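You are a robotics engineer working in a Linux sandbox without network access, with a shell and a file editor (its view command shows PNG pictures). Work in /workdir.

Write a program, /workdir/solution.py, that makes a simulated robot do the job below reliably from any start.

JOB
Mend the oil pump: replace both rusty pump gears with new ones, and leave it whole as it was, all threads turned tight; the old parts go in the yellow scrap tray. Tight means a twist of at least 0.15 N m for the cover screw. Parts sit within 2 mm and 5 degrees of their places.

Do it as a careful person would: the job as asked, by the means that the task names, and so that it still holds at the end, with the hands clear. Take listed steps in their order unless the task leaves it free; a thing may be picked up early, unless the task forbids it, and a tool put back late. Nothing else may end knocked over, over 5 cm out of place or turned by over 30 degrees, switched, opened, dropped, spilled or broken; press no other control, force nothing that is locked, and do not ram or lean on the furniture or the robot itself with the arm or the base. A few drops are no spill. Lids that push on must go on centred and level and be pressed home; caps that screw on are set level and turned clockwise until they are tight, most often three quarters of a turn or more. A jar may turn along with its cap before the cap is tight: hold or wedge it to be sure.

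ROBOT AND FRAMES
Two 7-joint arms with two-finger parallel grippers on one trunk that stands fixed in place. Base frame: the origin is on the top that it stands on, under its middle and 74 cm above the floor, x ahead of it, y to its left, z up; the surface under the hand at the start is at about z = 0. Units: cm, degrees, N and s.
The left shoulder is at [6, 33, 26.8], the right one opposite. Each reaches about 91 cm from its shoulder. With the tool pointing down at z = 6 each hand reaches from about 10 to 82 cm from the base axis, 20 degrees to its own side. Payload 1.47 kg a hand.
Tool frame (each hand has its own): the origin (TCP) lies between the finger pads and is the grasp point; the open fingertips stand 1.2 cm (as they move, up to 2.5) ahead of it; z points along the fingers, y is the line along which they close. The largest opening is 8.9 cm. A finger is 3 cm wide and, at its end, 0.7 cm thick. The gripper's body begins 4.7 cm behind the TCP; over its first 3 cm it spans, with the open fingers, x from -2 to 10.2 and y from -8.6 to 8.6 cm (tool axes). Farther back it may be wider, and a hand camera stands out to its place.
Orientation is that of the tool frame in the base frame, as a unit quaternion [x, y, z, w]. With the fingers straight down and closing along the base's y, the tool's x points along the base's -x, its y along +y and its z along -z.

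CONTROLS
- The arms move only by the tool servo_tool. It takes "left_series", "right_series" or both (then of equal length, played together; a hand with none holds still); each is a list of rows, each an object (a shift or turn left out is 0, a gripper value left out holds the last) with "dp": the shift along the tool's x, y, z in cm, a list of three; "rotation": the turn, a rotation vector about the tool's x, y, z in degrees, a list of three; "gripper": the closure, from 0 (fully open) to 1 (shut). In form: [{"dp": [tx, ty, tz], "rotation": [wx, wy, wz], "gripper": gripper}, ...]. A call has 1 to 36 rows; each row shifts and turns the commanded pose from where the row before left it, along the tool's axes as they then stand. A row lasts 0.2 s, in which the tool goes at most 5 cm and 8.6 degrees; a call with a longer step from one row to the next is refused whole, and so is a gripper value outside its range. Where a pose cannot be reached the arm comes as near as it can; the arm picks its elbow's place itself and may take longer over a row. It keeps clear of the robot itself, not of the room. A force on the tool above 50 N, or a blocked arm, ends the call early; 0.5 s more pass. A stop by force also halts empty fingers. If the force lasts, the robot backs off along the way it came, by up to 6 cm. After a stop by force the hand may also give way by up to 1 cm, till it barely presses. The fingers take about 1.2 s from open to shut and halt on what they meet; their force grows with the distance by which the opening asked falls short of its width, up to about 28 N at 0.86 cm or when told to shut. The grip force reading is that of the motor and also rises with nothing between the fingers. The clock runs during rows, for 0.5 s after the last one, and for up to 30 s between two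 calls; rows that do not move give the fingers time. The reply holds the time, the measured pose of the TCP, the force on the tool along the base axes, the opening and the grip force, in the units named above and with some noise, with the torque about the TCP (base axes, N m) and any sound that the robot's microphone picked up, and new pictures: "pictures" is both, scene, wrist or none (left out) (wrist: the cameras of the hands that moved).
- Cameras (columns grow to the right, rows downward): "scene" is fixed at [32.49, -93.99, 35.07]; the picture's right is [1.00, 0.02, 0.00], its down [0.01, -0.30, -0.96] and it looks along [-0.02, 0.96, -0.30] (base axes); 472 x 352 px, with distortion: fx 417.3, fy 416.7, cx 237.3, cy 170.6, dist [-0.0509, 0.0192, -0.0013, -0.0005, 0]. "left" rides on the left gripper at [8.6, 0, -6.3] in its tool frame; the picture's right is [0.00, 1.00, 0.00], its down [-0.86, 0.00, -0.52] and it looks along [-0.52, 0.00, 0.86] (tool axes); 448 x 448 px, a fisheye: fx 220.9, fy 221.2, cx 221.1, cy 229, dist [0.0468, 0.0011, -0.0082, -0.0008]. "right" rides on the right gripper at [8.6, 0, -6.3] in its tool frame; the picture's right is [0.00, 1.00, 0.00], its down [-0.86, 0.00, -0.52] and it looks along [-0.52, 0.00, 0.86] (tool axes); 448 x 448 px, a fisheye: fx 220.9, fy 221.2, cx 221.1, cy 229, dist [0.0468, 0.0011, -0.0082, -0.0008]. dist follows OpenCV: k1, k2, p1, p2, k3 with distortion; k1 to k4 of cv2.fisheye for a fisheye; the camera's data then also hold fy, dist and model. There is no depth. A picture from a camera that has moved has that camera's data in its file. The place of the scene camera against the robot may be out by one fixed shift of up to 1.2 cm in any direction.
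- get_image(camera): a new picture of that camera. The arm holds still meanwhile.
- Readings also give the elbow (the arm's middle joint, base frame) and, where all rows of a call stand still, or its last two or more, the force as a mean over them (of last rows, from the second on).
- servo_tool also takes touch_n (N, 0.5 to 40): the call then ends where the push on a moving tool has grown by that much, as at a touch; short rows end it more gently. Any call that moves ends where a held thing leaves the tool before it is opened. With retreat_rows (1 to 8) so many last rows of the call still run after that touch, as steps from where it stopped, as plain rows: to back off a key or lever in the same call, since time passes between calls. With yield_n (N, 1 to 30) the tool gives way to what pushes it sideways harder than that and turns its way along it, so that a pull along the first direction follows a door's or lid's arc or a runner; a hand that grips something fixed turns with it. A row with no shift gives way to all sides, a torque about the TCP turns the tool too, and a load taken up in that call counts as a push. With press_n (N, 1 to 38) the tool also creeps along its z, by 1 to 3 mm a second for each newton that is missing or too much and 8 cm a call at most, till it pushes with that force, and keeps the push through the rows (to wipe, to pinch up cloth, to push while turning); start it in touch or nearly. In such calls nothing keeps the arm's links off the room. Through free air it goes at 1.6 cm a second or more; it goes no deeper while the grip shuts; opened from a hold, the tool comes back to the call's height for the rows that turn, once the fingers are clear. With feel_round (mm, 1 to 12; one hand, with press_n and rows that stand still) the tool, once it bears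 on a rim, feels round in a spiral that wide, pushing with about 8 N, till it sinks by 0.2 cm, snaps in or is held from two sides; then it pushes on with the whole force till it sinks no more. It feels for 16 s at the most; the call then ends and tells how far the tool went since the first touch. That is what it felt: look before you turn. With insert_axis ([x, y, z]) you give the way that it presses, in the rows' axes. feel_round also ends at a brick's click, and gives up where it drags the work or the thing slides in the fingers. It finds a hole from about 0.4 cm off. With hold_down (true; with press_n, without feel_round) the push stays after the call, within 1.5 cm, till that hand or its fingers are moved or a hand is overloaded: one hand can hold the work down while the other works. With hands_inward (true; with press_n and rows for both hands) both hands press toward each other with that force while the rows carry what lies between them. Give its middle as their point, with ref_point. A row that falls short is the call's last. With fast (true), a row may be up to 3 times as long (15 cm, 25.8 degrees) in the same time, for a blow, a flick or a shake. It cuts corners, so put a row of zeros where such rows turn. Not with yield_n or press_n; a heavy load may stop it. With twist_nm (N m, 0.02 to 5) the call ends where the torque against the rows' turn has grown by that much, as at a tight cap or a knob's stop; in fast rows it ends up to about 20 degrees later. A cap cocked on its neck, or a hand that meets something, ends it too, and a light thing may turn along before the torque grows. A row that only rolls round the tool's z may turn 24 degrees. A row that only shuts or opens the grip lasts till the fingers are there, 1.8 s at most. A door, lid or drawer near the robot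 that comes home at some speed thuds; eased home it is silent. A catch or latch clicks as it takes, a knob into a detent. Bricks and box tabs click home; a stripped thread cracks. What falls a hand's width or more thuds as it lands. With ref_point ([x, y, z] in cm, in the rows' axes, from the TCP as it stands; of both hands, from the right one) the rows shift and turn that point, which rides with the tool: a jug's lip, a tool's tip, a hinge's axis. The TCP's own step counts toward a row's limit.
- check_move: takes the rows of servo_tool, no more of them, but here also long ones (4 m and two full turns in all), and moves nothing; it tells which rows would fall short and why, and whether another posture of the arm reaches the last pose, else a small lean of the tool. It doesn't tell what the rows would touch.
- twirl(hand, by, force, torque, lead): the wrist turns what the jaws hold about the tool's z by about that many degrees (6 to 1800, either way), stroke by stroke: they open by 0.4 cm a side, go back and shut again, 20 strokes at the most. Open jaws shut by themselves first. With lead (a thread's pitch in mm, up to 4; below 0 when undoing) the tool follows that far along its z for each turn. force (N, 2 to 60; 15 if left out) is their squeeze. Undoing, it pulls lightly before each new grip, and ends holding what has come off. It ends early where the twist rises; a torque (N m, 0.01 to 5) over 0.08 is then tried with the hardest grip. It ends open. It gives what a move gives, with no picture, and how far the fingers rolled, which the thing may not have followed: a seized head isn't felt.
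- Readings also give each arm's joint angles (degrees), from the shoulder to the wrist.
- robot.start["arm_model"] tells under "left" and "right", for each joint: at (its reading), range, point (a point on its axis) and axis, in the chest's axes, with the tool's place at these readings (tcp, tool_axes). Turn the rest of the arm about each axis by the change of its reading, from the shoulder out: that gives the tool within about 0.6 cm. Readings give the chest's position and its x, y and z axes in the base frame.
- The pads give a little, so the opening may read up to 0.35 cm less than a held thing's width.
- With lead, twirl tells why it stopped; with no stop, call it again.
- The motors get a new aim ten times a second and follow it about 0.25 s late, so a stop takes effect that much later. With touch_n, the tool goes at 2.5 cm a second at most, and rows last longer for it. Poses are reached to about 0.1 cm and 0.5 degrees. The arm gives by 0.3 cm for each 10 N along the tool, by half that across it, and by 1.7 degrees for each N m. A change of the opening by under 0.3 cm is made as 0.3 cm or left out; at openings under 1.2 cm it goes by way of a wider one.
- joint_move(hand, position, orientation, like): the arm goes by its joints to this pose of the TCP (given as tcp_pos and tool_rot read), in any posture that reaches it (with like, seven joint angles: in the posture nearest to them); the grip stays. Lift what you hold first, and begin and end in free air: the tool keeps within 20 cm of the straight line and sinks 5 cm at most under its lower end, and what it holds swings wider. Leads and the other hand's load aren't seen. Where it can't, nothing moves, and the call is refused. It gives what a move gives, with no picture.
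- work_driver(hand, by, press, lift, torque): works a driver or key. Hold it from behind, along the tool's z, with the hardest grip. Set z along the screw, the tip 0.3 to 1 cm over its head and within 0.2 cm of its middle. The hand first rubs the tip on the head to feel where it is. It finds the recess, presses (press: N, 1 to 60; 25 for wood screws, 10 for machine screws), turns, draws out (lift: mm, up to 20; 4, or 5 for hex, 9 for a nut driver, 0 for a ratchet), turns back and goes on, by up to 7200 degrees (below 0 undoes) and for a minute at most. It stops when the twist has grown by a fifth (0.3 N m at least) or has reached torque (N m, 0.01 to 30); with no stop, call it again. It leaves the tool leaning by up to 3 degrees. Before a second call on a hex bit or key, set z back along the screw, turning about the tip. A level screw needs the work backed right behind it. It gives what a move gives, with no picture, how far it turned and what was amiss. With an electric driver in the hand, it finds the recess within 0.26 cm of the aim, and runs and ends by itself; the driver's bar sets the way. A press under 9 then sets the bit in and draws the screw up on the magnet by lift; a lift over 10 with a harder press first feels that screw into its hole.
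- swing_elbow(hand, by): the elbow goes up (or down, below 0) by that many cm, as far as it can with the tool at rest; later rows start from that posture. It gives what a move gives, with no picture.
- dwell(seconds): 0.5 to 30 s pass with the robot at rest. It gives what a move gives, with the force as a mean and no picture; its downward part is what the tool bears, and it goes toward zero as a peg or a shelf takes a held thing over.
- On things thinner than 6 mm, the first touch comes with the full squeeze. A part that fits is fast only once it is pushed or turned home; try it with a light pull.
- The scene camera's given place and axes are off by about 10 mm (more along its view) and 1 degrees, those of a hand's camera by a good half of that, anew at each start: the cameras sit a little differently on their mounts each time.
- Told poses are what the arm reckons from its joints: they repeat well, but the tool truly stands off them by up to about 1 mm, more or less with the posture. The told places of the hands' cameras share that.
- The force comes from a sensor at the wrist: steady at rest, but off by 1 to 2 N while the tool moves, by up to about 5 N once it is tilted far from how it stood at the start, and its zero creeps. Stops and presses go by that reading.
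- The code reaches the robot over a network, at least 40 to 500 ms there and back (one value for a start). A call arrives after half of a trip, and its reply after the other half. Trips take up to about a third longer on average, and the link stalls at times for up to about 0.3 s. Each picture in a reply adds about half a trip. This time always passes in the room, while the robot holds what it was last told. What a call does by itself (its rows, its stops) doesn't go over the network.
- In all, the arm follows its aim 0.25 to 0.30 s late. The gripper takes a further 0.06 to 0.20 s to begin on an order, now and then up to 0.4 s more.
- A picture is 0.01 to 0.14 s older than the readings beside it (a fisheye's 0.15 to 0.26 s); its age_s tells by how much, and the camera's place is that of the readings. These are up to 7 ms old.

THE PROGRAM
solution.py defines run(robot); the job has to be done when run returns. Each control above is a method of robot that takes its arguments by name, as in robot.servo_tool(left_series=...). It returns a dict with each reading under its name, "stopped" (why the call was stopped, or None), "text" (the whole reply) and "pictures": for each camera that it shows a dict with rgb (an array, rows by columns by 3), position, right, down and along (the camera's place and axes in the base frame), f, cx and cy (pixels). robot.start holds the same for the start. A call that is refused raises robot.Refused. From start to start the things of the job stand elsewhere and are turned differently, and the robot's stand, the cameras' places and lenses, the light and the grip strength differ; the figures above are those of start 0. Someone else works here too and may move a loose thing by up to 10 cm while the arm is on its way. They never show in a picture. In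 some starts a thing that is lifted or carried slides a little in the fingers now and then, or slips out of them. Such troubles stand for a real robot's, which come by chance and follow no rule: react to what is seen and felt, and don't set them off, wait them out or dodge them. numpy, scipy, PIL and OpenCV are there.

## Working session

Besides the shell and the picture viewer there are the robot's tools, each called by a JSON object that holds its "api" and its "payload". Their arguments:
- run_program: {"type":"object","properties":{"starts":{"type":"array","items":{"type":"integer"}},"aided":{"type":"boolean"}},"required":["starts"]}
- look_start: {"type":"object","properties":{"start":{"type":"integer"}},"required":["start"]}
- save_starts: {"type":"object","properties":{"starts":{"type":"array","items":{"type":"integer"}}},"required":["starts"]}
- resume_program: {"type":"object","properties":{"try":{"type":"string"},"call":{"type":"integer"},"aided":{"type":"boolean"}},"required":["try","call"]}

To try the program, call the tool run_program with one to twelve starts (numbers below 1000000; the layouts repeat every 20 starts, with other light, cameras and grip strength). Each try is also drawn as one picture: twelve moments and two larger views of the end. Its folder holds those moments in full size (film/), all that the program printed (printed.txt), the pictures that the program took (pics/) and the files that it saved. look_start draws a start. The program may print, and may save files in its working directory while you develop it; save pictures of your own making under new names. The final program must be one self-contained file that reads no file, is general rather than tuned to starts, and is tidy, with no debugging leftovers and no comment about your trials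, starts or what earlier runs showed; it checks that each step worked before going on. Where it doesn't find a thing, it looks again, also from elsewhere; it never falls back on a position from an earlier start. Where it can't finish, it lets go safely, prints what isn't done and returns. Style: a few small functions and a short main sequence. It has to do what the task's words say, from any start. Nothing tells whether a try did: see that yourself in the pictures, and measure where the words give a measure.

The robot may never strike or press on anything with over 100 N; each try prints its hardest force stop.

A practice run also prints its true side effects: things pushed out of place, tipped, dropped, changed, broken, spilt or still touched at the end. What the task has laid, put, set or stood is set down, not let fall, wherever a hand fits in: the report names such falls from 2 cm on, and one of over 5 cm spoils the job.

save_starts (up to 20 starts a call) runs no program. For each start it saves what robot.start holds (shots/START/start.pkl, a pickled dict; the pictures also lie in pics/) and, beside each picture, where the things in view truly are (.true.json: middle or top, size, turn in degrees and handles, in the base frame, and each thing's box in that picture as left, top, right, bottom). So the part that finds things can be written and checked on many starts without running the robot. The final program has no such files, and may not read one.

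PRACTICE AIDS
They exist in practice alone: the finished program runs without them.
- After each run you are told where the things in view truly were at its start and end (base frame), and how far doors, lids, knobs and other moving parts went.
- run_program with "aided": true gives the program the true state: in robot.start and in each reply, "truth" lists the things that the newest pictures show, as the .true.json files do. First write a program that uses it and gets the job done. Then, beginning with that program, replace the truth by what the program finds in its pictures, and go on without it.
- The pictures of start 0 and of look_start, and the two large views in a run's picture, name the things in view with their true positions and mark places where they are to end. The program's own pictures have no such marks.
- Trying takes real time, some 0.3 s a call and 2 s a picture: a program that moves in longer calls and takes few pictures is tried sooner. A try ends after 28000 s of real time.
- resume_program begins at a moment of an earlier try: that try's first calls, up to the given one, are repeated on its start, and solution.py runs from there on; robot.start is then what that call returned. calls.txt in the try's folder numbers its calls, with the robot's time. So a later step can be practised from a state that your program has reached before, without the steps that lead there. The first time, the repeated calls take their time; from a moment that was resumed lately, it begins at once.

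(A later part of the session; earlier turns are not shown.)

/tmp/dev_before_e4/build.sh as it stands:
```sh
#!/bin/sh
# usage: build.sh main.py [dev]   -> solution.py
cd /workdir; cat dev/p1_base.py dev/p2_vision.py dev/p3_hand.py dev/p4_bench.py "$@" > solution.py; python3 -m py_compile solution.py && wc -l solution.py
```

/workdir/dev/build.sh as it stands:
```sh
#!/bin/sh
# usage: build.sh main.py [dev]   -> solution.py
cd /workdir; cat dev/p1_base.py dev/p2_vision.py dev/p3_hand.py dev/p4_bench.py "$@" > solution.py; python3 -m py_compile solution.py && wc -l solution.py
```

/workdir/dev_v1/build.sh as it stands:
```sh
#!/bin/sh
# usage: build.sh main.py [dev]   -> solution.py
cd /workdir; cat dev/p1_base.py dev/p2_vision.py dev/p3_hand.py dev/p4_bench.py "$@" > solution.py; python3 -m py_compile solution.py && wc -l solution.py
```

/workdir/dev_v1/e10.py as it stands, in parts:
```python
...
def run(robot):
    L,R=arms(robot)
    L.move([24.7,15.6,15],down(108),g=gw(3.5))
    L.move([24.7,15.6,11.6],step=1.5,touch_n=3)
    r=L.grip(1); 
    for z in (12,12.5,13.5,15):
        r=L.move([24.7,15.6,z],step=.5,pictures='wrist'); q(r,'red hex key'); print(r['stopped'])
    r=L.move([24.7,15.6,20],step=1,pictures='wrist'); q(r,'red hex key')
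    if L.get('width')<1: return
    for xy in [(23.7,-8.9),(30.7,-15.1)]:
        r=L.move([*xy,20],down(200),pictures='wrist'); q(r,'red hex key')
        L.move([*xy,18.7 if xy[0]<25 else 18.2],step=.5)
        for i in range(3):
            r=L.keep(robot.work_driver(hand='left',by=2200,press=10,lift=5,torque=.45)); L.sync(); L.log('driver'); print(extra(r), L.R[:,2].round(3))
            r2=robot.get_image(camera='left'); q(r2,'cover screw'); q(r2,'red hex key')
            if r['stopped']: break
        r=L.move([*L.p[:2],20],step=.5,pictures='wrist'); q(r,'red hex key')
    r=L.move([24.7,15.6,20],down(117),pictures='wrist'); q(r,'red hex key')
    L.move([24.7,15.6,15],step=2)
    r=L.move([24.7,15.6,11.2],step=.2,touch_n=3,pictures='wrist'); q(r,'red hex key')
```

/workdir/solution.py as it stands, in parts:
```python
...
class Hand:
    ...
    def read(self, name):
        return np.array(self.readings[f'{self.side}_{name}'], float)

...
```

```bash
cd /workdir; for r in 034_start5 035_start12 036_start13; do echo == $r; grep -E "locate.*black|< find |> (snatch|take |insert_screw)|! (take|snatch) |< insert_screw" runs/$r/log.txt | sed -e 's/^ *[0-9.]* //' -e 's/  */ /g' -e 's/arr([0-9, ]*)//g' | python3 -c "
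import sys,re
cur=None; out=[]
for l in sys.stdin:
    m=re.match(r'#(\d+) ?= locate \S+ M\(([\d.]+),black\) \[([^]]*)\] (\S+) .*-> P\(\[([^]]*)\],([-\d.]+),([-\d.]+)',l)
    if m:
        k=(m[1],m[4])
        if cur and cur[0]==k:
            if float(m[7])>cur[1]: cur=(k,float(m[7]),m); out[-1]=cur
        else: cur=(k,float(m[7]),m); out.append(cur)
    else: out.append(l.strip()[:60]); cur=None
s=''
for o in out:
    if isinstance(o,str): s+=o+'|'
    else:
        m=o[2]; f=lambda t:','.join(f'{float(x):.0f}' for x in t.split())
        s+=(f'\n#{m[1]} at {f(m[3])} r{o[1]} {f(m[5])} z{m[2]}' if m[4]=='14' else f' fine {o[1]} z{m[2]} ')
print(s[:1900])
"; done
```

```text
== 034_start5
#54 > insert_screw 0|
#78 at 27,-12 r0.74 29,-10 z6.4 fine 0.76 z6.4 #78 < find P([29.2 -9.89],6.42,258.68,77)|#90 > snatch BY_SCREW_SIDES P([29.2 -9.89],6.42,258.68,77) [|#120 ! snatch OutOfReach('a place is out of reach')|#120 > snatch BY_SCREW_ANYHOW P([29.32 -9.3 ],6.42,258.68,77|#121 > take BY_SCREW_ANYHOW P([29.32 -9.3 ],6.42,258.68,77) |
#157 at 34,27 r0.9 32,26 z0.7 fine 0.87 z0.7 #157 < find P([32.29 25.8 ],0.72,205.81,77)|#175 > snatch BY_SCREW_SIDES P([32.29 25.8 ],0.72,205.81,77)|#176 > take BY_SCREW_SIDES P([32.29 25.8 ],0.72,205.81,77) G|
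#212 at 21,15 r0.9 17,3 z0.7 fine 0.89 z0.7 
#232 at 17,3 r0.93 17,3 z0.7 fine 0.9 z0.7 #232 < find P([17.08 2.99],0.72,300.04,77)|#248 > snatch BY_SCREW_SIDES P([17.08 2.99],0.72,300.04,77) |#249 > take BY_SCREW_SIDES P([17.08 2.99],0.72,300.04,77) G(|
#285 at 29,25 r0.88 29,25 z0.7 fine 0.89 z0.7 #285 < find P([29.11 24.96],0.72,228.36,77)|#286 > take BY_HEAD P([29.11 24.96],0.72,228.36,77) G([28.27|#295 < insert_screw None|#318 > insert_screw 1|
#342 at 32,-15 r0.52 38,-26 z0.7 fine 0.42 z0.7 
#366 at 38,-26 r0.41 34,-16 z0.7 fine 0.33 z0.7 
#390 at 38,-11 r0.44 34,-7 z0.7 fine 0.3 z0.7 
#414 at 15,-11 r0.52 20,-16 z0.7 fine 0.43 z0.7 
#438 at 20,-16 r0.41 31,-14 z6.4 fine 0.49 z6.4 
#464 at 38,-34 r0.42 34,-21 z0.7 fine 0.35 z0.7 
== 035_start12
#54 > insert_screw 0|
#78 at 27,-12 r0.49 13,-12 z0.7 fine 0.89 z0.7 
#104 at 12,-12 r0.93 12,-12 z0.7 fine 0.89 z0.7 #104 < find P([ 12.48 -11.77],0.72,61.35,77)|#108 > snatch BY_SCREW_SIDES P([ 12.48 -11.77],0.72,61.35,77|#109 > take BY_SCREW_SIDES P([ 12.48 -11.77],0.72,61.35,77) |
#143 at 21,8 r0.87 21,8 z0.7 fine 0.89 z0.7 #143 < find P([20.99 7.94],0.72,317.23,77)|#144 > take BY_HEAD P([20.99 7.94],0.72,317.23,77) G([21.93 |#153 < insert_screw None|#176 > insert_screw 1|
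#200 at 31,-14 r0.49 25,-16 z6.4 fine 0.38 z6.4 
#224 at 38,-11 r0.6 36,3 z0.7 fine 0.55 z0.7 
#248 at 36,3 r0.66 47,5 z0.7 fine 0.57 z0.7 
#264 at 47,5 r0.37 51,8 z0.7 fine 0.26 z0.7 
#286 at 15,-11 r0.46 21,-14 z1.5 fine 0.4 z1.2 
#312 at 38,-34 r0.56 33,-21 z0.7 fine 0.38 z0.7 
#338 at 33,-20 r0.47 21,-14 z1.5 fine 0.45 z1.2 
#364 at 21,-14 r0.53 21,-14 z1.5 fine 0.47 z1.2 
#381 at 15,-34 r0.41 21,-21 z0.7 fine 0.41 z0.7 
#407 at 38,11 r0.41 50,8 z0.7 fine 0.31 z0.7 
#457 at 15,11 r0.23 23,0 z0.7 fine 0.17 z0.7 
#483 at 38,-57 r0.5 30,-51 z0.7 fine 0.38 z0.7 
#509 at 30,-51 r0.31 30,-48 z0.7 fine 0.26 z0.7 
#535 at 15,-57 r0.45 17,-53 z0.7 fine 0.37 z0.7 
#561 at 38,34 r0.12 30,45 z0.7 fine 0.09 z0.7 
#577 at 15,34 r0.41 13,48 z0.7 fine 0.43 z0.7 
#595 at 38,57 r0.47 30,51 z0.7 fine 0.36 z0.7 
== 036_start13
#54 > insert_screw 0|
#78 at 27,8 r0.42 32,20 z0.7 fine 0.33 z0.7 
#102 at 38,11 r0.64 42,-2 z0.7 fine 0.92 z0.7 
#124 at 42,-3 r0.92 42,-3 z0.7 fine 0.88 z0.7 #124 < find P([41.99 -3.11],0.72,119.46,77)|#125 > take BY_HEAD P([41.99 -3.11],0.72,119.46,77) G([41.36|#134 < insert_screw None|#157 > insert_screw 1|
#183 at 32,4 r0.56 25,-8 z0.7 fine 0.51 z0.7 
#207 at 25,-8 r0.53 24,5 z1.5 fine 0.45 z1.5 
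#231 at 23,6 r0.35 22,-6 z0.7 fine 0.3 z0.7 
#255 at 38,11 r0.56 38,23 z0.7 fine 0.51 z0.7 
#275 at 38,23 r0.49 34,11 z0.7 fine 0.4 z0.7 
#301 at 34,11 r0.53 37,22 z0.7 fine 0.44 z0.7 #301 < find P([37.63 22.13],0.72,60.38,77)|#305 > snatch BY_SCREW_SIDES P([37.63 22.13],0.72,60.38,77) |#337 ! snatch OutOfReach('a place is out of reach')|#337 > snatch BY_SCREW_ANYHOW P([37.33 21.61],0.72,60.38,77)|#339 ! snatch OutOfReach('a place is out of reach')|#343 > insert_screw 1|
#367 at 32,4 r0.57 25,-8 z0.7 fine 0.51 z0.7 
#393 at 24,-8 r0.48 23,6 z1.5 fine 0.4 z1.5 
#417 at 23,6 r0.36 22,-6 z0.7 fine 0.3 z0.7 
#441 at 38,11 r0.56 38,24 z0.7 fine 0.51 z0.7 
#463 at 38,26 r0.4 39,29 z0.7 fine 0.34 z0.7 
#487 at 38,-11 r0.51 33,-1 z0.7 fine 0.37 z0.7 
#511 at 34,-0 r0.57 43,5 z0.7 fine 0.56 z0.7 
#527 at 44,5 r0.57 43,5 z0.7 fine 0.58 z0.7 #527 < find P([43.56 5.53],0.72,163.69,77)|#531 > snatch BY_SCREW_SIDES P([43.56 5.53],0.72,163.69,77) |#533 ! snatch OutOfReach('a place is out of reach')|#533 > snatch BY_SCREW_ANYHOW P([44.13 5.36],0.72,163.69,77)|#534 ! snatch OutOfReach('a place is out of reach')|#538 > insert_screw 1|
#564 at 32,4 r0.63 43,5 z0.7 fine 0.63 z0.7 
#580 at 44,5 r0.6 34,15 z0.7 fine 0.52 z0.7 
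#606 at 34,16 r0.62 43,6 z0.7 fine 0.64 z0.7 #606 < find P([43.61 5.58],0.72,156.06,77)|#610 > snatch BY_SCREW_SIDES P([43.61 5.58],0.72,156.06,77) |#613 ! snatch OutOfReach('a place is out of reach')|#613 > snatch BY_SCREW_ANYHOW P([44.16 5.33],0.72,156.06,77)|#614 ! s
```

```bash
cd /workdir; dev/build.sh dev/p5_job.py; awk 'length>120{print FILENAME":"NR": "length}' dev/p[1-5]_*.py | tr '\n' ' '; python3 - <<'E'
import ast,re,collections
s=open('/workdir/solution.py').read(); t=ast.parse(s)
names=[n.name for n in ast.walk(t) if isinstance(n,(ast.FunctionDef,ast.ClassDef))]+[x.id for n in t.body if isinstance(n,ast.Assign) for tt in n.targets for x in ast.walk(tt) if isinstance(x,ast.Name)]
print('\nunused',[n for n in names if len(re.findall(r'\b'+n+r'\b',s))<2])
E
for d in runs/027_* runs/028_* runs/033_*; do echo -n "$(basename $d): "; grep -o "red hex key\[[^]]*\]y[-0-9T]*" $d/log.txt | sed -n '1p;$p' | sed 's/red hex key//' | tr '\n' ' '; echo; done | head -24
```

```text
1478 solution.py
dev/p2_vision.py:229: 123 dev/p2_vision.py:333: 125 dev/p3_hand.py:411: 121 dev/p5_job.py:1136: 122 dev/p5_job.py:1148: 121 dev/p5_job.py:1392: 121 
unused ['run']
027_start12: [43.6, 12.3, 5.7]y-76 [41.1, 4.8, 4.8]y-36T111 
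027_start13: [35.5, 26.0, 5.7]y-106 [35.4, 26.2, 5.7]y74T2 
027_start3: [35.0, 33.1, 5.7]y-128 [35.1, 33.1, 5.7]y52 
027_start4: [24.6, 10.8, 5.7]y-111 [24.8, 11.4, 5.7]y70T2 
027_start5: [43.2, 5.1, 5.7]y-106 [42.7, 5.2, 5.7]y73T3 
027_start8: [34.8, -3.6, 5.7]y-84 [34.8, -3.9, 5.7]y-84T3 
028_start0: [24.7, 15.6, 5.7]y-63 [24.8, 15.5, 5.7]y-63T2 
028_start1: [43.1, 31.1, 5.7]y-93 [43.0, 31.1, 5.7]y87 
028_start11: [25.4, 14.2, 5.7]y-78 [25.4, 14.2, 5.7]y-78 
028_start17: [42.4, 27.0, 5.7]y-85 [28.5, 45.9, 0.9]y7T90 
028_start18: [29.6, 11.3, 5.7]y-102 [29.6, 11.3, 5.7]y-102 
028_start2: [25.2, 48.0, 5.7]y-62 [25.2, 48.0, 5.7]y119 
033_start10: [41.7, -0.7, 5.7]y-90 [41.7, -0.7, 5.7]y-90 
033_start12: [43.6, 12.3, 5.7]y-76 [43.6, 12.3, 5.7]y-76 
033_start13: [35.5, 26.0, 5.7]y-106 [35.5, 26.0, 5.7]y-106 
033_start3: [35.0, 33.1, 5.7]y-128 [35.0, 33.0, 5.7]y-128 
033_start4: [24.6, 10.8, 5.7]y-111 [24.6, 10.8, 5.7]y-111 
033_start5: [43.2, 5.1, 5.7]y-106 [43.2, 5.1, 5.7]y-106 
033_start6: [31.5, 9.6, 5.7]y-89 [31.4, 9.6, 5.7]y-90 
033_start7: [23.3, 3.8, 5.7]y-61 [23.3, 3.8, 5.7]y-61 
```

```bash
cd /workdir && cat dev/build.sh && wc -l dev/p*.py && cat dev/p1_base.py
```

```text
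#!/bin/sh
# usage: build.sh main.py [dev]   -> solution.py
cd /workdir; cat dev/p1_base.py dev/p2_vision.py dev/p3_hand.py dev/p4_bench.py "$@" > solution.py; python3 -m py_compile solution.py && wc -l solution.py
   72 dev/p1_base.py
  313 dev/p2_vision.py
  204 dev/p3_hand.py
  215 dev/p4_bench.py
  674 dev/p5_job.py
   21 dev/plan_plot.py
 1499 total
"""Mend the oil pump: swap its two rusty gears for new ones and screw the cover down again."""
from collections import namedtuple
from contextlib import suppress

import cv2
import numpy as np
from scipy import ndimage
from scipy.optimize import least_squares
from scipy.spatial.transform import Rotation

# The parts, in cm. Places on the pump are counted from its middle; its long side is its y.
BOLTS = [(5.5, 7.4), (5.5, -7.4), (-5.5, -7.4), (-5.5, 7.4)]
SCREWS = [(3.5, -3.1), (-3.5, 3.1)]
SHAFTS = [(0, 1.75), (0, -1.75)]
PLATE_TOP, BOLT_TOP, HOUSING_TOP, COVER_TOP, GEAR_TOP = .8, 1.25, 4.8, 5.7, 3.7
TRAY_FLOOR, TRAY_TOP, BOARD_TOP, KEY_TOP, LEAFLET_TOP, LEAFLET_SLOPE = .4, 3., 3.2, 11., 27., 2.75
COVER_THICK, RIDGE_HIGH, HANDLE_RADIUS = .9, 1.6, .9
HEAD_WIDTH, HEAD_HIGH, SCREW_REACH, PITCH = 1.3, .8, 1.8, .125     # the reach is from the head's middle to the tip
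STUB, STUB_WIDTH, GEAR_THICK, GEAR_AREA, TOOTH = 1.5, 1.2, 2.2, 11., 36.
PHASES = (18., 0.)      # the turns at which the left and the right gear mesh
GEAR_MIDDLE = {0: 2.6, 46: 2.24, 90: 2.08}      # its height for each lean at which a gear comes to rest
HEAD_MIDDLE = {77: .72, 180: .4}                # the same for a screw's head
HOVER = 14.5    # at this height of the TCP the empty hand clears everything on the bench
TIP = 2.45      # the nearly shut fingertips stand this far ahead of the TCP

Pose = namedtuple('Pose', 'xy turn score', defaults=[0., 1.])
Part = namedtuple('Part', 'xy z turn lean', defaults=[0])   # its top face; it leans towards its turn (None: unknown)


class Trouble(Exception):
    """A step did not work out."""


class OutOfReach(Trouble):
    """The hand has no way or no room to get there."""


class Miss(Trouble):
    """The fingers came down on something, or shut on nothing."""


class Lost(Exception):
    """A thing is nowhere on the bench."""


def wrap(angle, period=360.):
    return (angle + period / 2) % period - period / 2


def unit(angle):
    return np.stack([np.cos(np.radians(angle)), np.sin(np.radians(angle))], -1)


def bearing(v):
    return np.degrees(np.arctan2(v[1], v[0]))


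def apart(a, b):
    return np.linalg.norm(np.subtract(a, b), axis=-1)


def raised(xy, z):
    xy = np.asarray(xy, float)
    return np.concatenate([xy, np.broadcast_to(z, xy.shape[:-1])[..., None]], -1)


def placed(points, pose):
    """Points of a thing's own frame in the base frame."""
    points = np.array(points, float)
    points[..., :2] = pose.xy + points[..., :1] * unit(pose.turn) + points[..., 1:2] * unit(pose.turn + 90)
    return points
```

```bash
cd /workdir && cat dev/p2_vision.py
```

```text
# ---------------------------------------------------------------- pictures

class View:
    """A hand camera's picture. `fix` corrects the camera's mount (shift, turn) and is shared by its views."""

    def __init__(self, picture, fix):
        self.picture, self.fix = picture, fix
        u, _, vt = np.linalg.svd(np.array([picture[k] for k in ('right', 'down', 'along')], float).T)
        self.told_axes = u @ vt
        tone = np.log(picture['rgb'] + np.float32(6))
        samples = tone[40:270:4, 70:380:4].reshape(-1, 3)
        table = np.median(samples, 0)
        for width in (.2, .12, .08):
            off = samples - table
            table = np.median(samples[np.ptp(off, axis=1) <= max(width, np.percentile(np.ptp(off, axis=1), 20))], 0)
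        self.tone = tone - table    # log colour, zero on the bare table

    @property
    def origin(self):
        return self.picture['position'] + self.told_axes @ self.fix[:3]

    def project(self, points):
        pic = self.picture
        axes = self.told_axes @ Rotation.from_rotvec(self.fix[3:], degrees=True).as_matrix()
        q = (points - self.origin) @ axes
        radius = np.hypot(q[..., 0], q[..., 1]) + 1e-9
        theta = np.arctan2(radius, q[..., 2])
        scale = theta * np.polyval([*pic['dist'][::-1], 1], theta ** 2) / radius
        return q[..., :2] * scale[..., None] * [pic['f'], pic['fy']] + [pic['cx'], pic['cy']]

    def cast(self, points, z):
        """Where the rays through these points meet the level z."""
        rays = points - self.origin
        return self.origin[:2] + rays[..., :2] * ((z - self.origin[2]) / rays[..., 2:])

    def sample(self, cue, points, last_row=280):
        """A colour cue at a grid of points, and which of them the picture shows clear of the fingers."""
        u, v = np.moveaxis(self.project(points), -1, 0).astype(np.float32)
        seen = (np.hypot(u - self.picture['cx'], v - self.picture['cy']) < 245) & (abs(u - 224) < 220)
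        return cv2.remap(cue(*cv2.split(self.tone)), u, v, cv2.INTER_CUBIC), seen & (v > 3) & (v < last_row)


def steel(r, g, b):
    return np.clip(b, -.6, 1.)


def slate(r, g, b):
    return np.clip(b - r, 0, .5) * 2 * np.clip(1 - 2 * g, 0, 1)


def yellow(r, g, b):
    return np.clip((g - b - .3) * 3, 0, 1)


def red(r, g, b):
    return np.clip((r - g - .15) * 3, 0, 1)


def wood(r, g, b):
    return np.clip((g - b - .03) * 12, 0, 1) * np.clip(g * 6, 0, 1) * (1 - yellow(r, g, b))


def rust(r, g, b):
    return np.clip((r - g - .04) * 14, 0, 1) * np.clip(-g * 5 - .5, 0, 1) * np.clip(3 - (r - g) * 6, 0, 1)


def ruddy(r, g, b):
    return np.clip(2 * r - g, -2, 0)


def grey(r, g, b):
    return np.clip((b - r - .08) * 12, 0, 1) * np.clip((g / 4 + r - b + .36) * 10, 0, 1)


def dark(r, g, b):
    return np.maximum(np.clip(-g, -.6, 1.), red(r, g, b) * 2 - 1)


def black(r, g, b):
    return np.clip(-2 * g - .6, 0, 1) * (1 - red(r, g, b))


def streak(r, g, b):
    return cv2.GaussianBlur(np.clip(cv2.morphologyEx(g, cv2.MORPH_BLACKHAT, np.ones((15, 15))), 0, .4), (0, 0), 3)


def bare(r, g, b):
    return np.float32((abs(b - r) < .17) & (abs(g - r) < .13) & (g - b < .08) & (g > -.7) & (g < .45))


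def grid(xy, half, step):
    ticks = np.arange(-round(half / step), round(half / step) + 1) * step
    return xy + np.stack(np.meshgrid(ticks, ticks), -1)


# ---------------------------------------------------------------- what things look like
# A model is a level to match on, a radius, a colour cue, and shaded flat faces in the order to paint them.

Model = namedtuple('Model', 'level radius cue faces')


def disc(xy, radius, z):
    return raised(xy + radius * unit(np.arange(0, 360, 15)), z)


def slab(half_x, half_y, z):
    return raised([(half_x, half_y), (half_x, -half_y), (-half_x, -half_y), (-half_x, half_y)], z)


def teeth(z):
    flank = np.array([(1.35, -11), (1.75, -8), (2.15, -2), (2.15, 2), (1.75, 8), (1.35, 11)])
    return raised(np.concatenate([flank[:, :1] * unit(flank[:, 1] + TOOTH * k) for k in range(10)]), z)


def stadium(z):
    arc = 3.25 * unit(np.arange(0, 181, 15)) + SHAFTS[0]
    return raised(np.concatenate([arc, -arc]), z)


def gear_model(level, cue=steel):
    return Model(level, 2.4, cue, [(teeth(level), 1)])


def prism(outline, low, high):
    ring = np.roll(outline, -1, 0)
    return [np.concatenate([raised([a, b], low), raised([b, a], high)]) for a, b in zip(outline, ring)]


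def toppled_model(lean, spin, cue=steel):
    """A gear on the table whose axis leans towards its x. Only flanks that face up mirror the light."""
    tip_over, level = Rotation.from_euler('zy', [spin, lean], degrees=True), GEAR_MIDDLE[lean]
    half, stub = GEAR_THICK / 2, disc((0, 0), STUB_WIDTH / 2, 0)[::2, :2]
    flank = .7 if lean == 90 else 0
    pieces = []
    for outline, low, high, shades in [(stub, -half - STUB, -half, [.8]), (stub, half, half + STUB, [.8]),
                                       (teeth(0)[:, :2], -half, half, [flank, flank, 1, flank, flank, 0])]:
        sides = prism(outline, low, high) + [raised(outline[::-1], low), raised(outline, high)]
        sides = [tip_over.apply(side) + (0, 0, level) for side in sides]
        pieces.append((sides, [*np.resize(shades, len(outline)), .7, .7], np.array([side.mean(0) for side in sides]),
                       np.array([np.cross(side, np.roll(side, -1, 0)).sum(0) for side in sides])))

    def faces(view, pose):
        eye = placed(view.origin - [*pose.xy, 0], Pose(0, -pose.turn))
        for sides, shades, middles, normals in sorted(pieces, key=lambda piece: -apart(piece[2].mean(0), eye)):
            facing = np.sum((eye - middles) * normals, 1) > 0
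            order = np.r_[np.argsort(-apart(middles[:-2], eye)), -2, -1]
            yield from ((sides[i], shades[i]) for i in order if facing[i])

    return Model(level, 3.4, cue, faces)


def cover_model(top, lean):
    """Face up, or face down with the shafts' bores showing."""
    ears = np.array(SCREWS) * (-1 if lean else 1, 1)
    holes = [disc(xy, .5, top) for xy in ears] + [disc(xy, .65, top) for xy in SHAFTS if lean]
    return Model(top, 6.4, grey, [(stadium(top), 1), *((disc(xy, 1.05, top), 1) for xy in ears), *((h, 0) for h in holes)])


def screw_model(floor, lean):
    """A loose screw, placed by the middle of its head, which lies towards its x or stands on the floor."""
    level = floor + HEAD_MIDDLE[lean]
    head, shank = (disc((0, 0), radius, 0)[::2, :2] for radius in (HEAD_WIDTH / 2, .38))
    faces = prism(head, -HEAD_HIGH / 2, HEAD_HIGH / 2) + prism(shank, -SCREW_REACH, 0) + [raised(head, HEAD_HIGH / 2)]
    tip_over = Rotation.from_euler('y', lean, degrees=True)
    return Model(level, 2.3, black, [(tip_over.apply(face) + (0, 0, level), 1) for face in faces])


def handle(low, high, middle=0.):
    outline = slab(.9, 3.75, 0)[:, :2] + (middle, 0)
    return [(face, 1) for face in [raised(outline, high), *prism(outline, low, high)]]


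PLATE = Model(PLATE_TOP, 12.5, slate, [(slab(6.5, 8.4, PLATE_TOP), 1), (stadium(5), .3)])
BOLT = Model(BOLT_TOP, .85, steel, [(disc((0, 0), .5, BOLT_TOP), 1)])
TRAY = Model(TRAY_TOP, 12., yellow, [(slab(6.5, 8.5, TRAY_TOP), 1)])
BOARD = Model(BOARD_TOP, 10.5, wood, [(slab(6.5, 7., BOARD_TOP), 1)])
HOLE = Model(BOARD_TOP, 1., dark, [(disc((0, 0), .4, BOARD_TOP), 1)])
KEY = Model(KEY_TOP, 5., red, handle(9.1, KEY_TOP))
LYING_KEY = Model(HANDLE_RADIUS, 7., dark, [(slab(5.2, .27, HANDLE_RADIUS), .8), *handle(.1, 1.7, -4.4)])


def locate(views, model, xy, reach, step, turns=(0.,), edge=None, allowed=True):
    """The pose within reach of xy at which the model fits the views best.

    The views are redrawn as maps of the model's level; `edge` keeps only detail finer than that."""
    def detail(image, seen):
        def blur(sigma):
            return cv2.GaussianBlur(image * seen, (0, 0), sigma) / (cv2.GaussianBlur(seen, (0, 0), sigma) + 1e-4)
        return (blur(.8) - blur((edge or model.radius) / step)) * seen

    n, m = round(model.radius / step), round(reach / step)
    scores, weight = np.zeros((len(turns), 2 * m + 1, 2 * m + 1)), 1e-6
    for view in views:
        image, seen = view.sample(model.cue, raised(grid(xy, (n + m) * step, step), model.level))
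        seen = seen.astype(np.float32)
        image = detail(image, seen)
        round_window = np.float32(apart(grid(0, n, 1), 0) <= n)
        power = cv2.matchTemplate(image ** 2, round_window, cv2.TM_CCORR)
        share = cv2.matchTemplate(seen, round_window, cv2.TM_CCORR) / round_window.sum()
        share = np.clip(share * 2 - 1, 0, 1)
        weight = weight + share
        for score, turn in zip(scores, turns):
            pattern = paint(view, model, Pose(np.array(xy), turn), n, step)
            pattern = detail(pattern, np.ones_like(pattern)) * round_window
            score += share * cv2.matchTemplate(image, pattern, cv2.TM_CCORR) / (
                np.sqrt(np.maximum(power, 0) + 1e-3 * round_window.sum()) * np.linalg.norm(pattern))
    scores *= allowed / np.maximum(weight, 1)
    best = np.unravel_index(scores.argmax(), scores.shape)
    t, row, column = [i + summit(scores[best[:k] + (slice(None),) + best[k + 1:]], i) for k, i in enumerate(best)]
    return Pose(xy + (np.array([column, row]) - m) * step, np.interp(t, range(len(turns)), turns), scores[best])


def paint(view, model, pose, n, step):
    """The model as this view would show it on a map of 2n + 1 cells a side."""
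    canvas = np.zeros((4 * (2 * n + 1),) * 2, np.float32)
    for corners, shade in model.faces(view, pose) if callable(model.faces) else model.faces:
        cells = (view.cast(placed(corners, pose), model.level) - pose.xy) / step + n
        cv2.fillPoly(canvas, [np.int32(np.round((cells * 4 + 1.5) * 16))], float(shade), shift=4)
    return cv2.resize(canvas, (2 * n + 1,) * 2, interpolation=cv2.INTER_AREA)


def summit(values, i):
    """How far the true peak lies from the highest sample."""
    if not 0 < i < len(values) - 1:
        return 0.
    a, b, c = values[i - 1:i + 2]
    return (a - c) / (2 * (a - 2 * b + c) - 1e-12)


def carve(views, cue, cells, floor, bulk=3.2):
    """The largest lump above the floor that shows this colour from all sides: its middle and its long way."""
    voxels = np.stack([raised(cells, z) for z in np.arange(-2.6, 20 if cue is red else 11, .4)], 2)
    colour, seen = np.stack([view.sample(cue, voxels.reshape(len(cells), -1, 3)) for view in views], 1)
    missed = np.sum((1 - np.clip(colour, 0, 1)) * seen, 0) / np.maximum(seen.sum(0), 1)
    solid = (np.clip(1 - 2 * missed, 0, 1) * (seen.sum(0) > 2)).reshape(voxels.shape[:3])
    solid[voxels[..., 2] < floor[..., None] + .2] = 0
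    density = ndimage.gaussian_filter(solid, bulk, mode='constant').ravel()
    if density.max() < bulk / 40:
        return None
    points = voxels.reshape(-1, 3)
    weights = solid.ravel() * (apart(points, points[density.argmax()]) < (6 if cue is red else bulk))
    middle = np.average(points, 0, weights)
    long_way = np.linalg.eigh(np.cov(points[:, :2].T, aweights=weights))[1][:, 1]
    return Part(middle[:2], middle[2], bearing(long_way), None)


def make_out_key(views, xy):
    """The middle of the key's handle. The shaft, a dark streak, leans from straight down towards the turn."""
    cells = grid(xy, 14, .4)
    key = carve(views, red, cells, np.full(cells.shape[:2], -9.))
    if not key:
        return None
    leans, skews = (a.ravel() for a in np.meshgrid(np.arange(-178.5, 180, 3), np.arange(-42, 43, 7)))
    down, out = unit(leans).T
    ways = raised(out[:, None] * unit(key.turn + 90 + skews), -down)
    shafts = raised(key.xy, key.z) + np.linspace(2, 9.5, 16)[:, None, None] * ways
    shown, seen = np.stack([view.sample(streak, shafts, 448) for view in views], 1)
    fits = np.sum(np.sqrt(shown.clip(0)) * seen, (0, 1)) / (seen.sum((0, 1)) + 5) - .03 * (skews != 0)
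    best = np.argmax(fits * (shafts[-1, :, 2] > -1.5))
    return Part(key.xy, max(key.z + .3, HANDLE_RADIUS), key.turn + skews[best] + 90 * np.sign(leans[best]), abs(leans[best]))


def make_out_cover(views, xy, rests):
    """The cover, if it lies about level with one of these heights of its upper face and these leans."""
    fits = [(locate(views, cover_model(*rest), xy, 12, .3, HALF_CIRCLE, 1.2), rest) for rest in rests]
    rough, (top, lean) = max(fits, key=lambda fit: fit[0].score)
    pose = locate(views, cover_model(top, lean), rough.xy, .6, .06, rough.turn + np.arange(-8, 9, 2), .6)
    return Part(pose.xy, top, pose.turn, lean) if rough.score > .57 else None


def make_out_screw(views, xy, floor):
    """A loose screw on the table, the pump's plate or its cover; from afar, whatever might be one."""
    near = apart(grid(0, 14, .2), 0) < 14
    fits = [(locate(views, screw_model(z, 77), xy, 14, .2, CIRCLE[::2], 1., near & (abs(floor - z) < .5)), z)
            for z in (0, PLATE_TOP, COVER_TOP)]
    rough, z = max(fits, key=lambda fit: fit[0].score)
    fits = [(locate(views, screw_model(z, lean), rough.xy, 1.3, .06, np.arange(-6, end, 6), .8), lean)
            for lean, end in ((77, 367), (180, 0))]
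    pose, lean = max(fits, key=lambda fit: fit[0].score)
    sure = pose.score > .5 or rough.score > .44 and apart(pose.xy, xy) >= 7
    return Part(pose.xy, z + HEAD_MIDDLE[lean], pose.turn, lean) if sure else None


def spot_bolts(view, pump, reach):
    """The plate's bolts that the view shows: their numbers and pixels."""
    found = []
    for i, xy in enumerate(placed(BOLTS, pump)):
        over_rim = view.cast(raised(xy, BOLT_TOP), COVER_TOP)
        body = [(SHAFTS, 3.9), (SCREWS, 1.9)]
        if all(apart(placed(middles, pump), over_rim).min() > radius for middles, radius in body):
            bolt = locate([view], BOLT, xy, reach, .05)
            if bolt.score > .6:
                found.append((i, view.project(raised(bolt.xy, BOLT_TOP))))
    return found


def calibrate(views, pump):
    """Fit the camera's mount (kept in the views' fix) and the pump's pose to the bolts in several views."""
    fix = views[0].fix

    def misses(x):
        fix[:] = x[:6]
        bolts = raised(placed(BOLTS, Pose(x[6:8], x[8])), BOLT_TOP)
        return np.concatenate([view.project(bolts[i]) - pixel for view, i, pixel in marks] + [x[:6] * .1])

    for reach in (1.5, .8, .3):
        marks = [(view, *mark) for view in views for mark in spot_bolts(view, pump, reach)]
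        x = least_squares(misses, [*fix, *pump.xy, pump.turn], loss='cauchy', f_scale=4 * reach).x
        good = np.sum(apart(misses(x)[:-6].reshape(-1, 2), 0) < 1.5)
        pump = Pose(x[6:8], x[8], good)
    return pump
```

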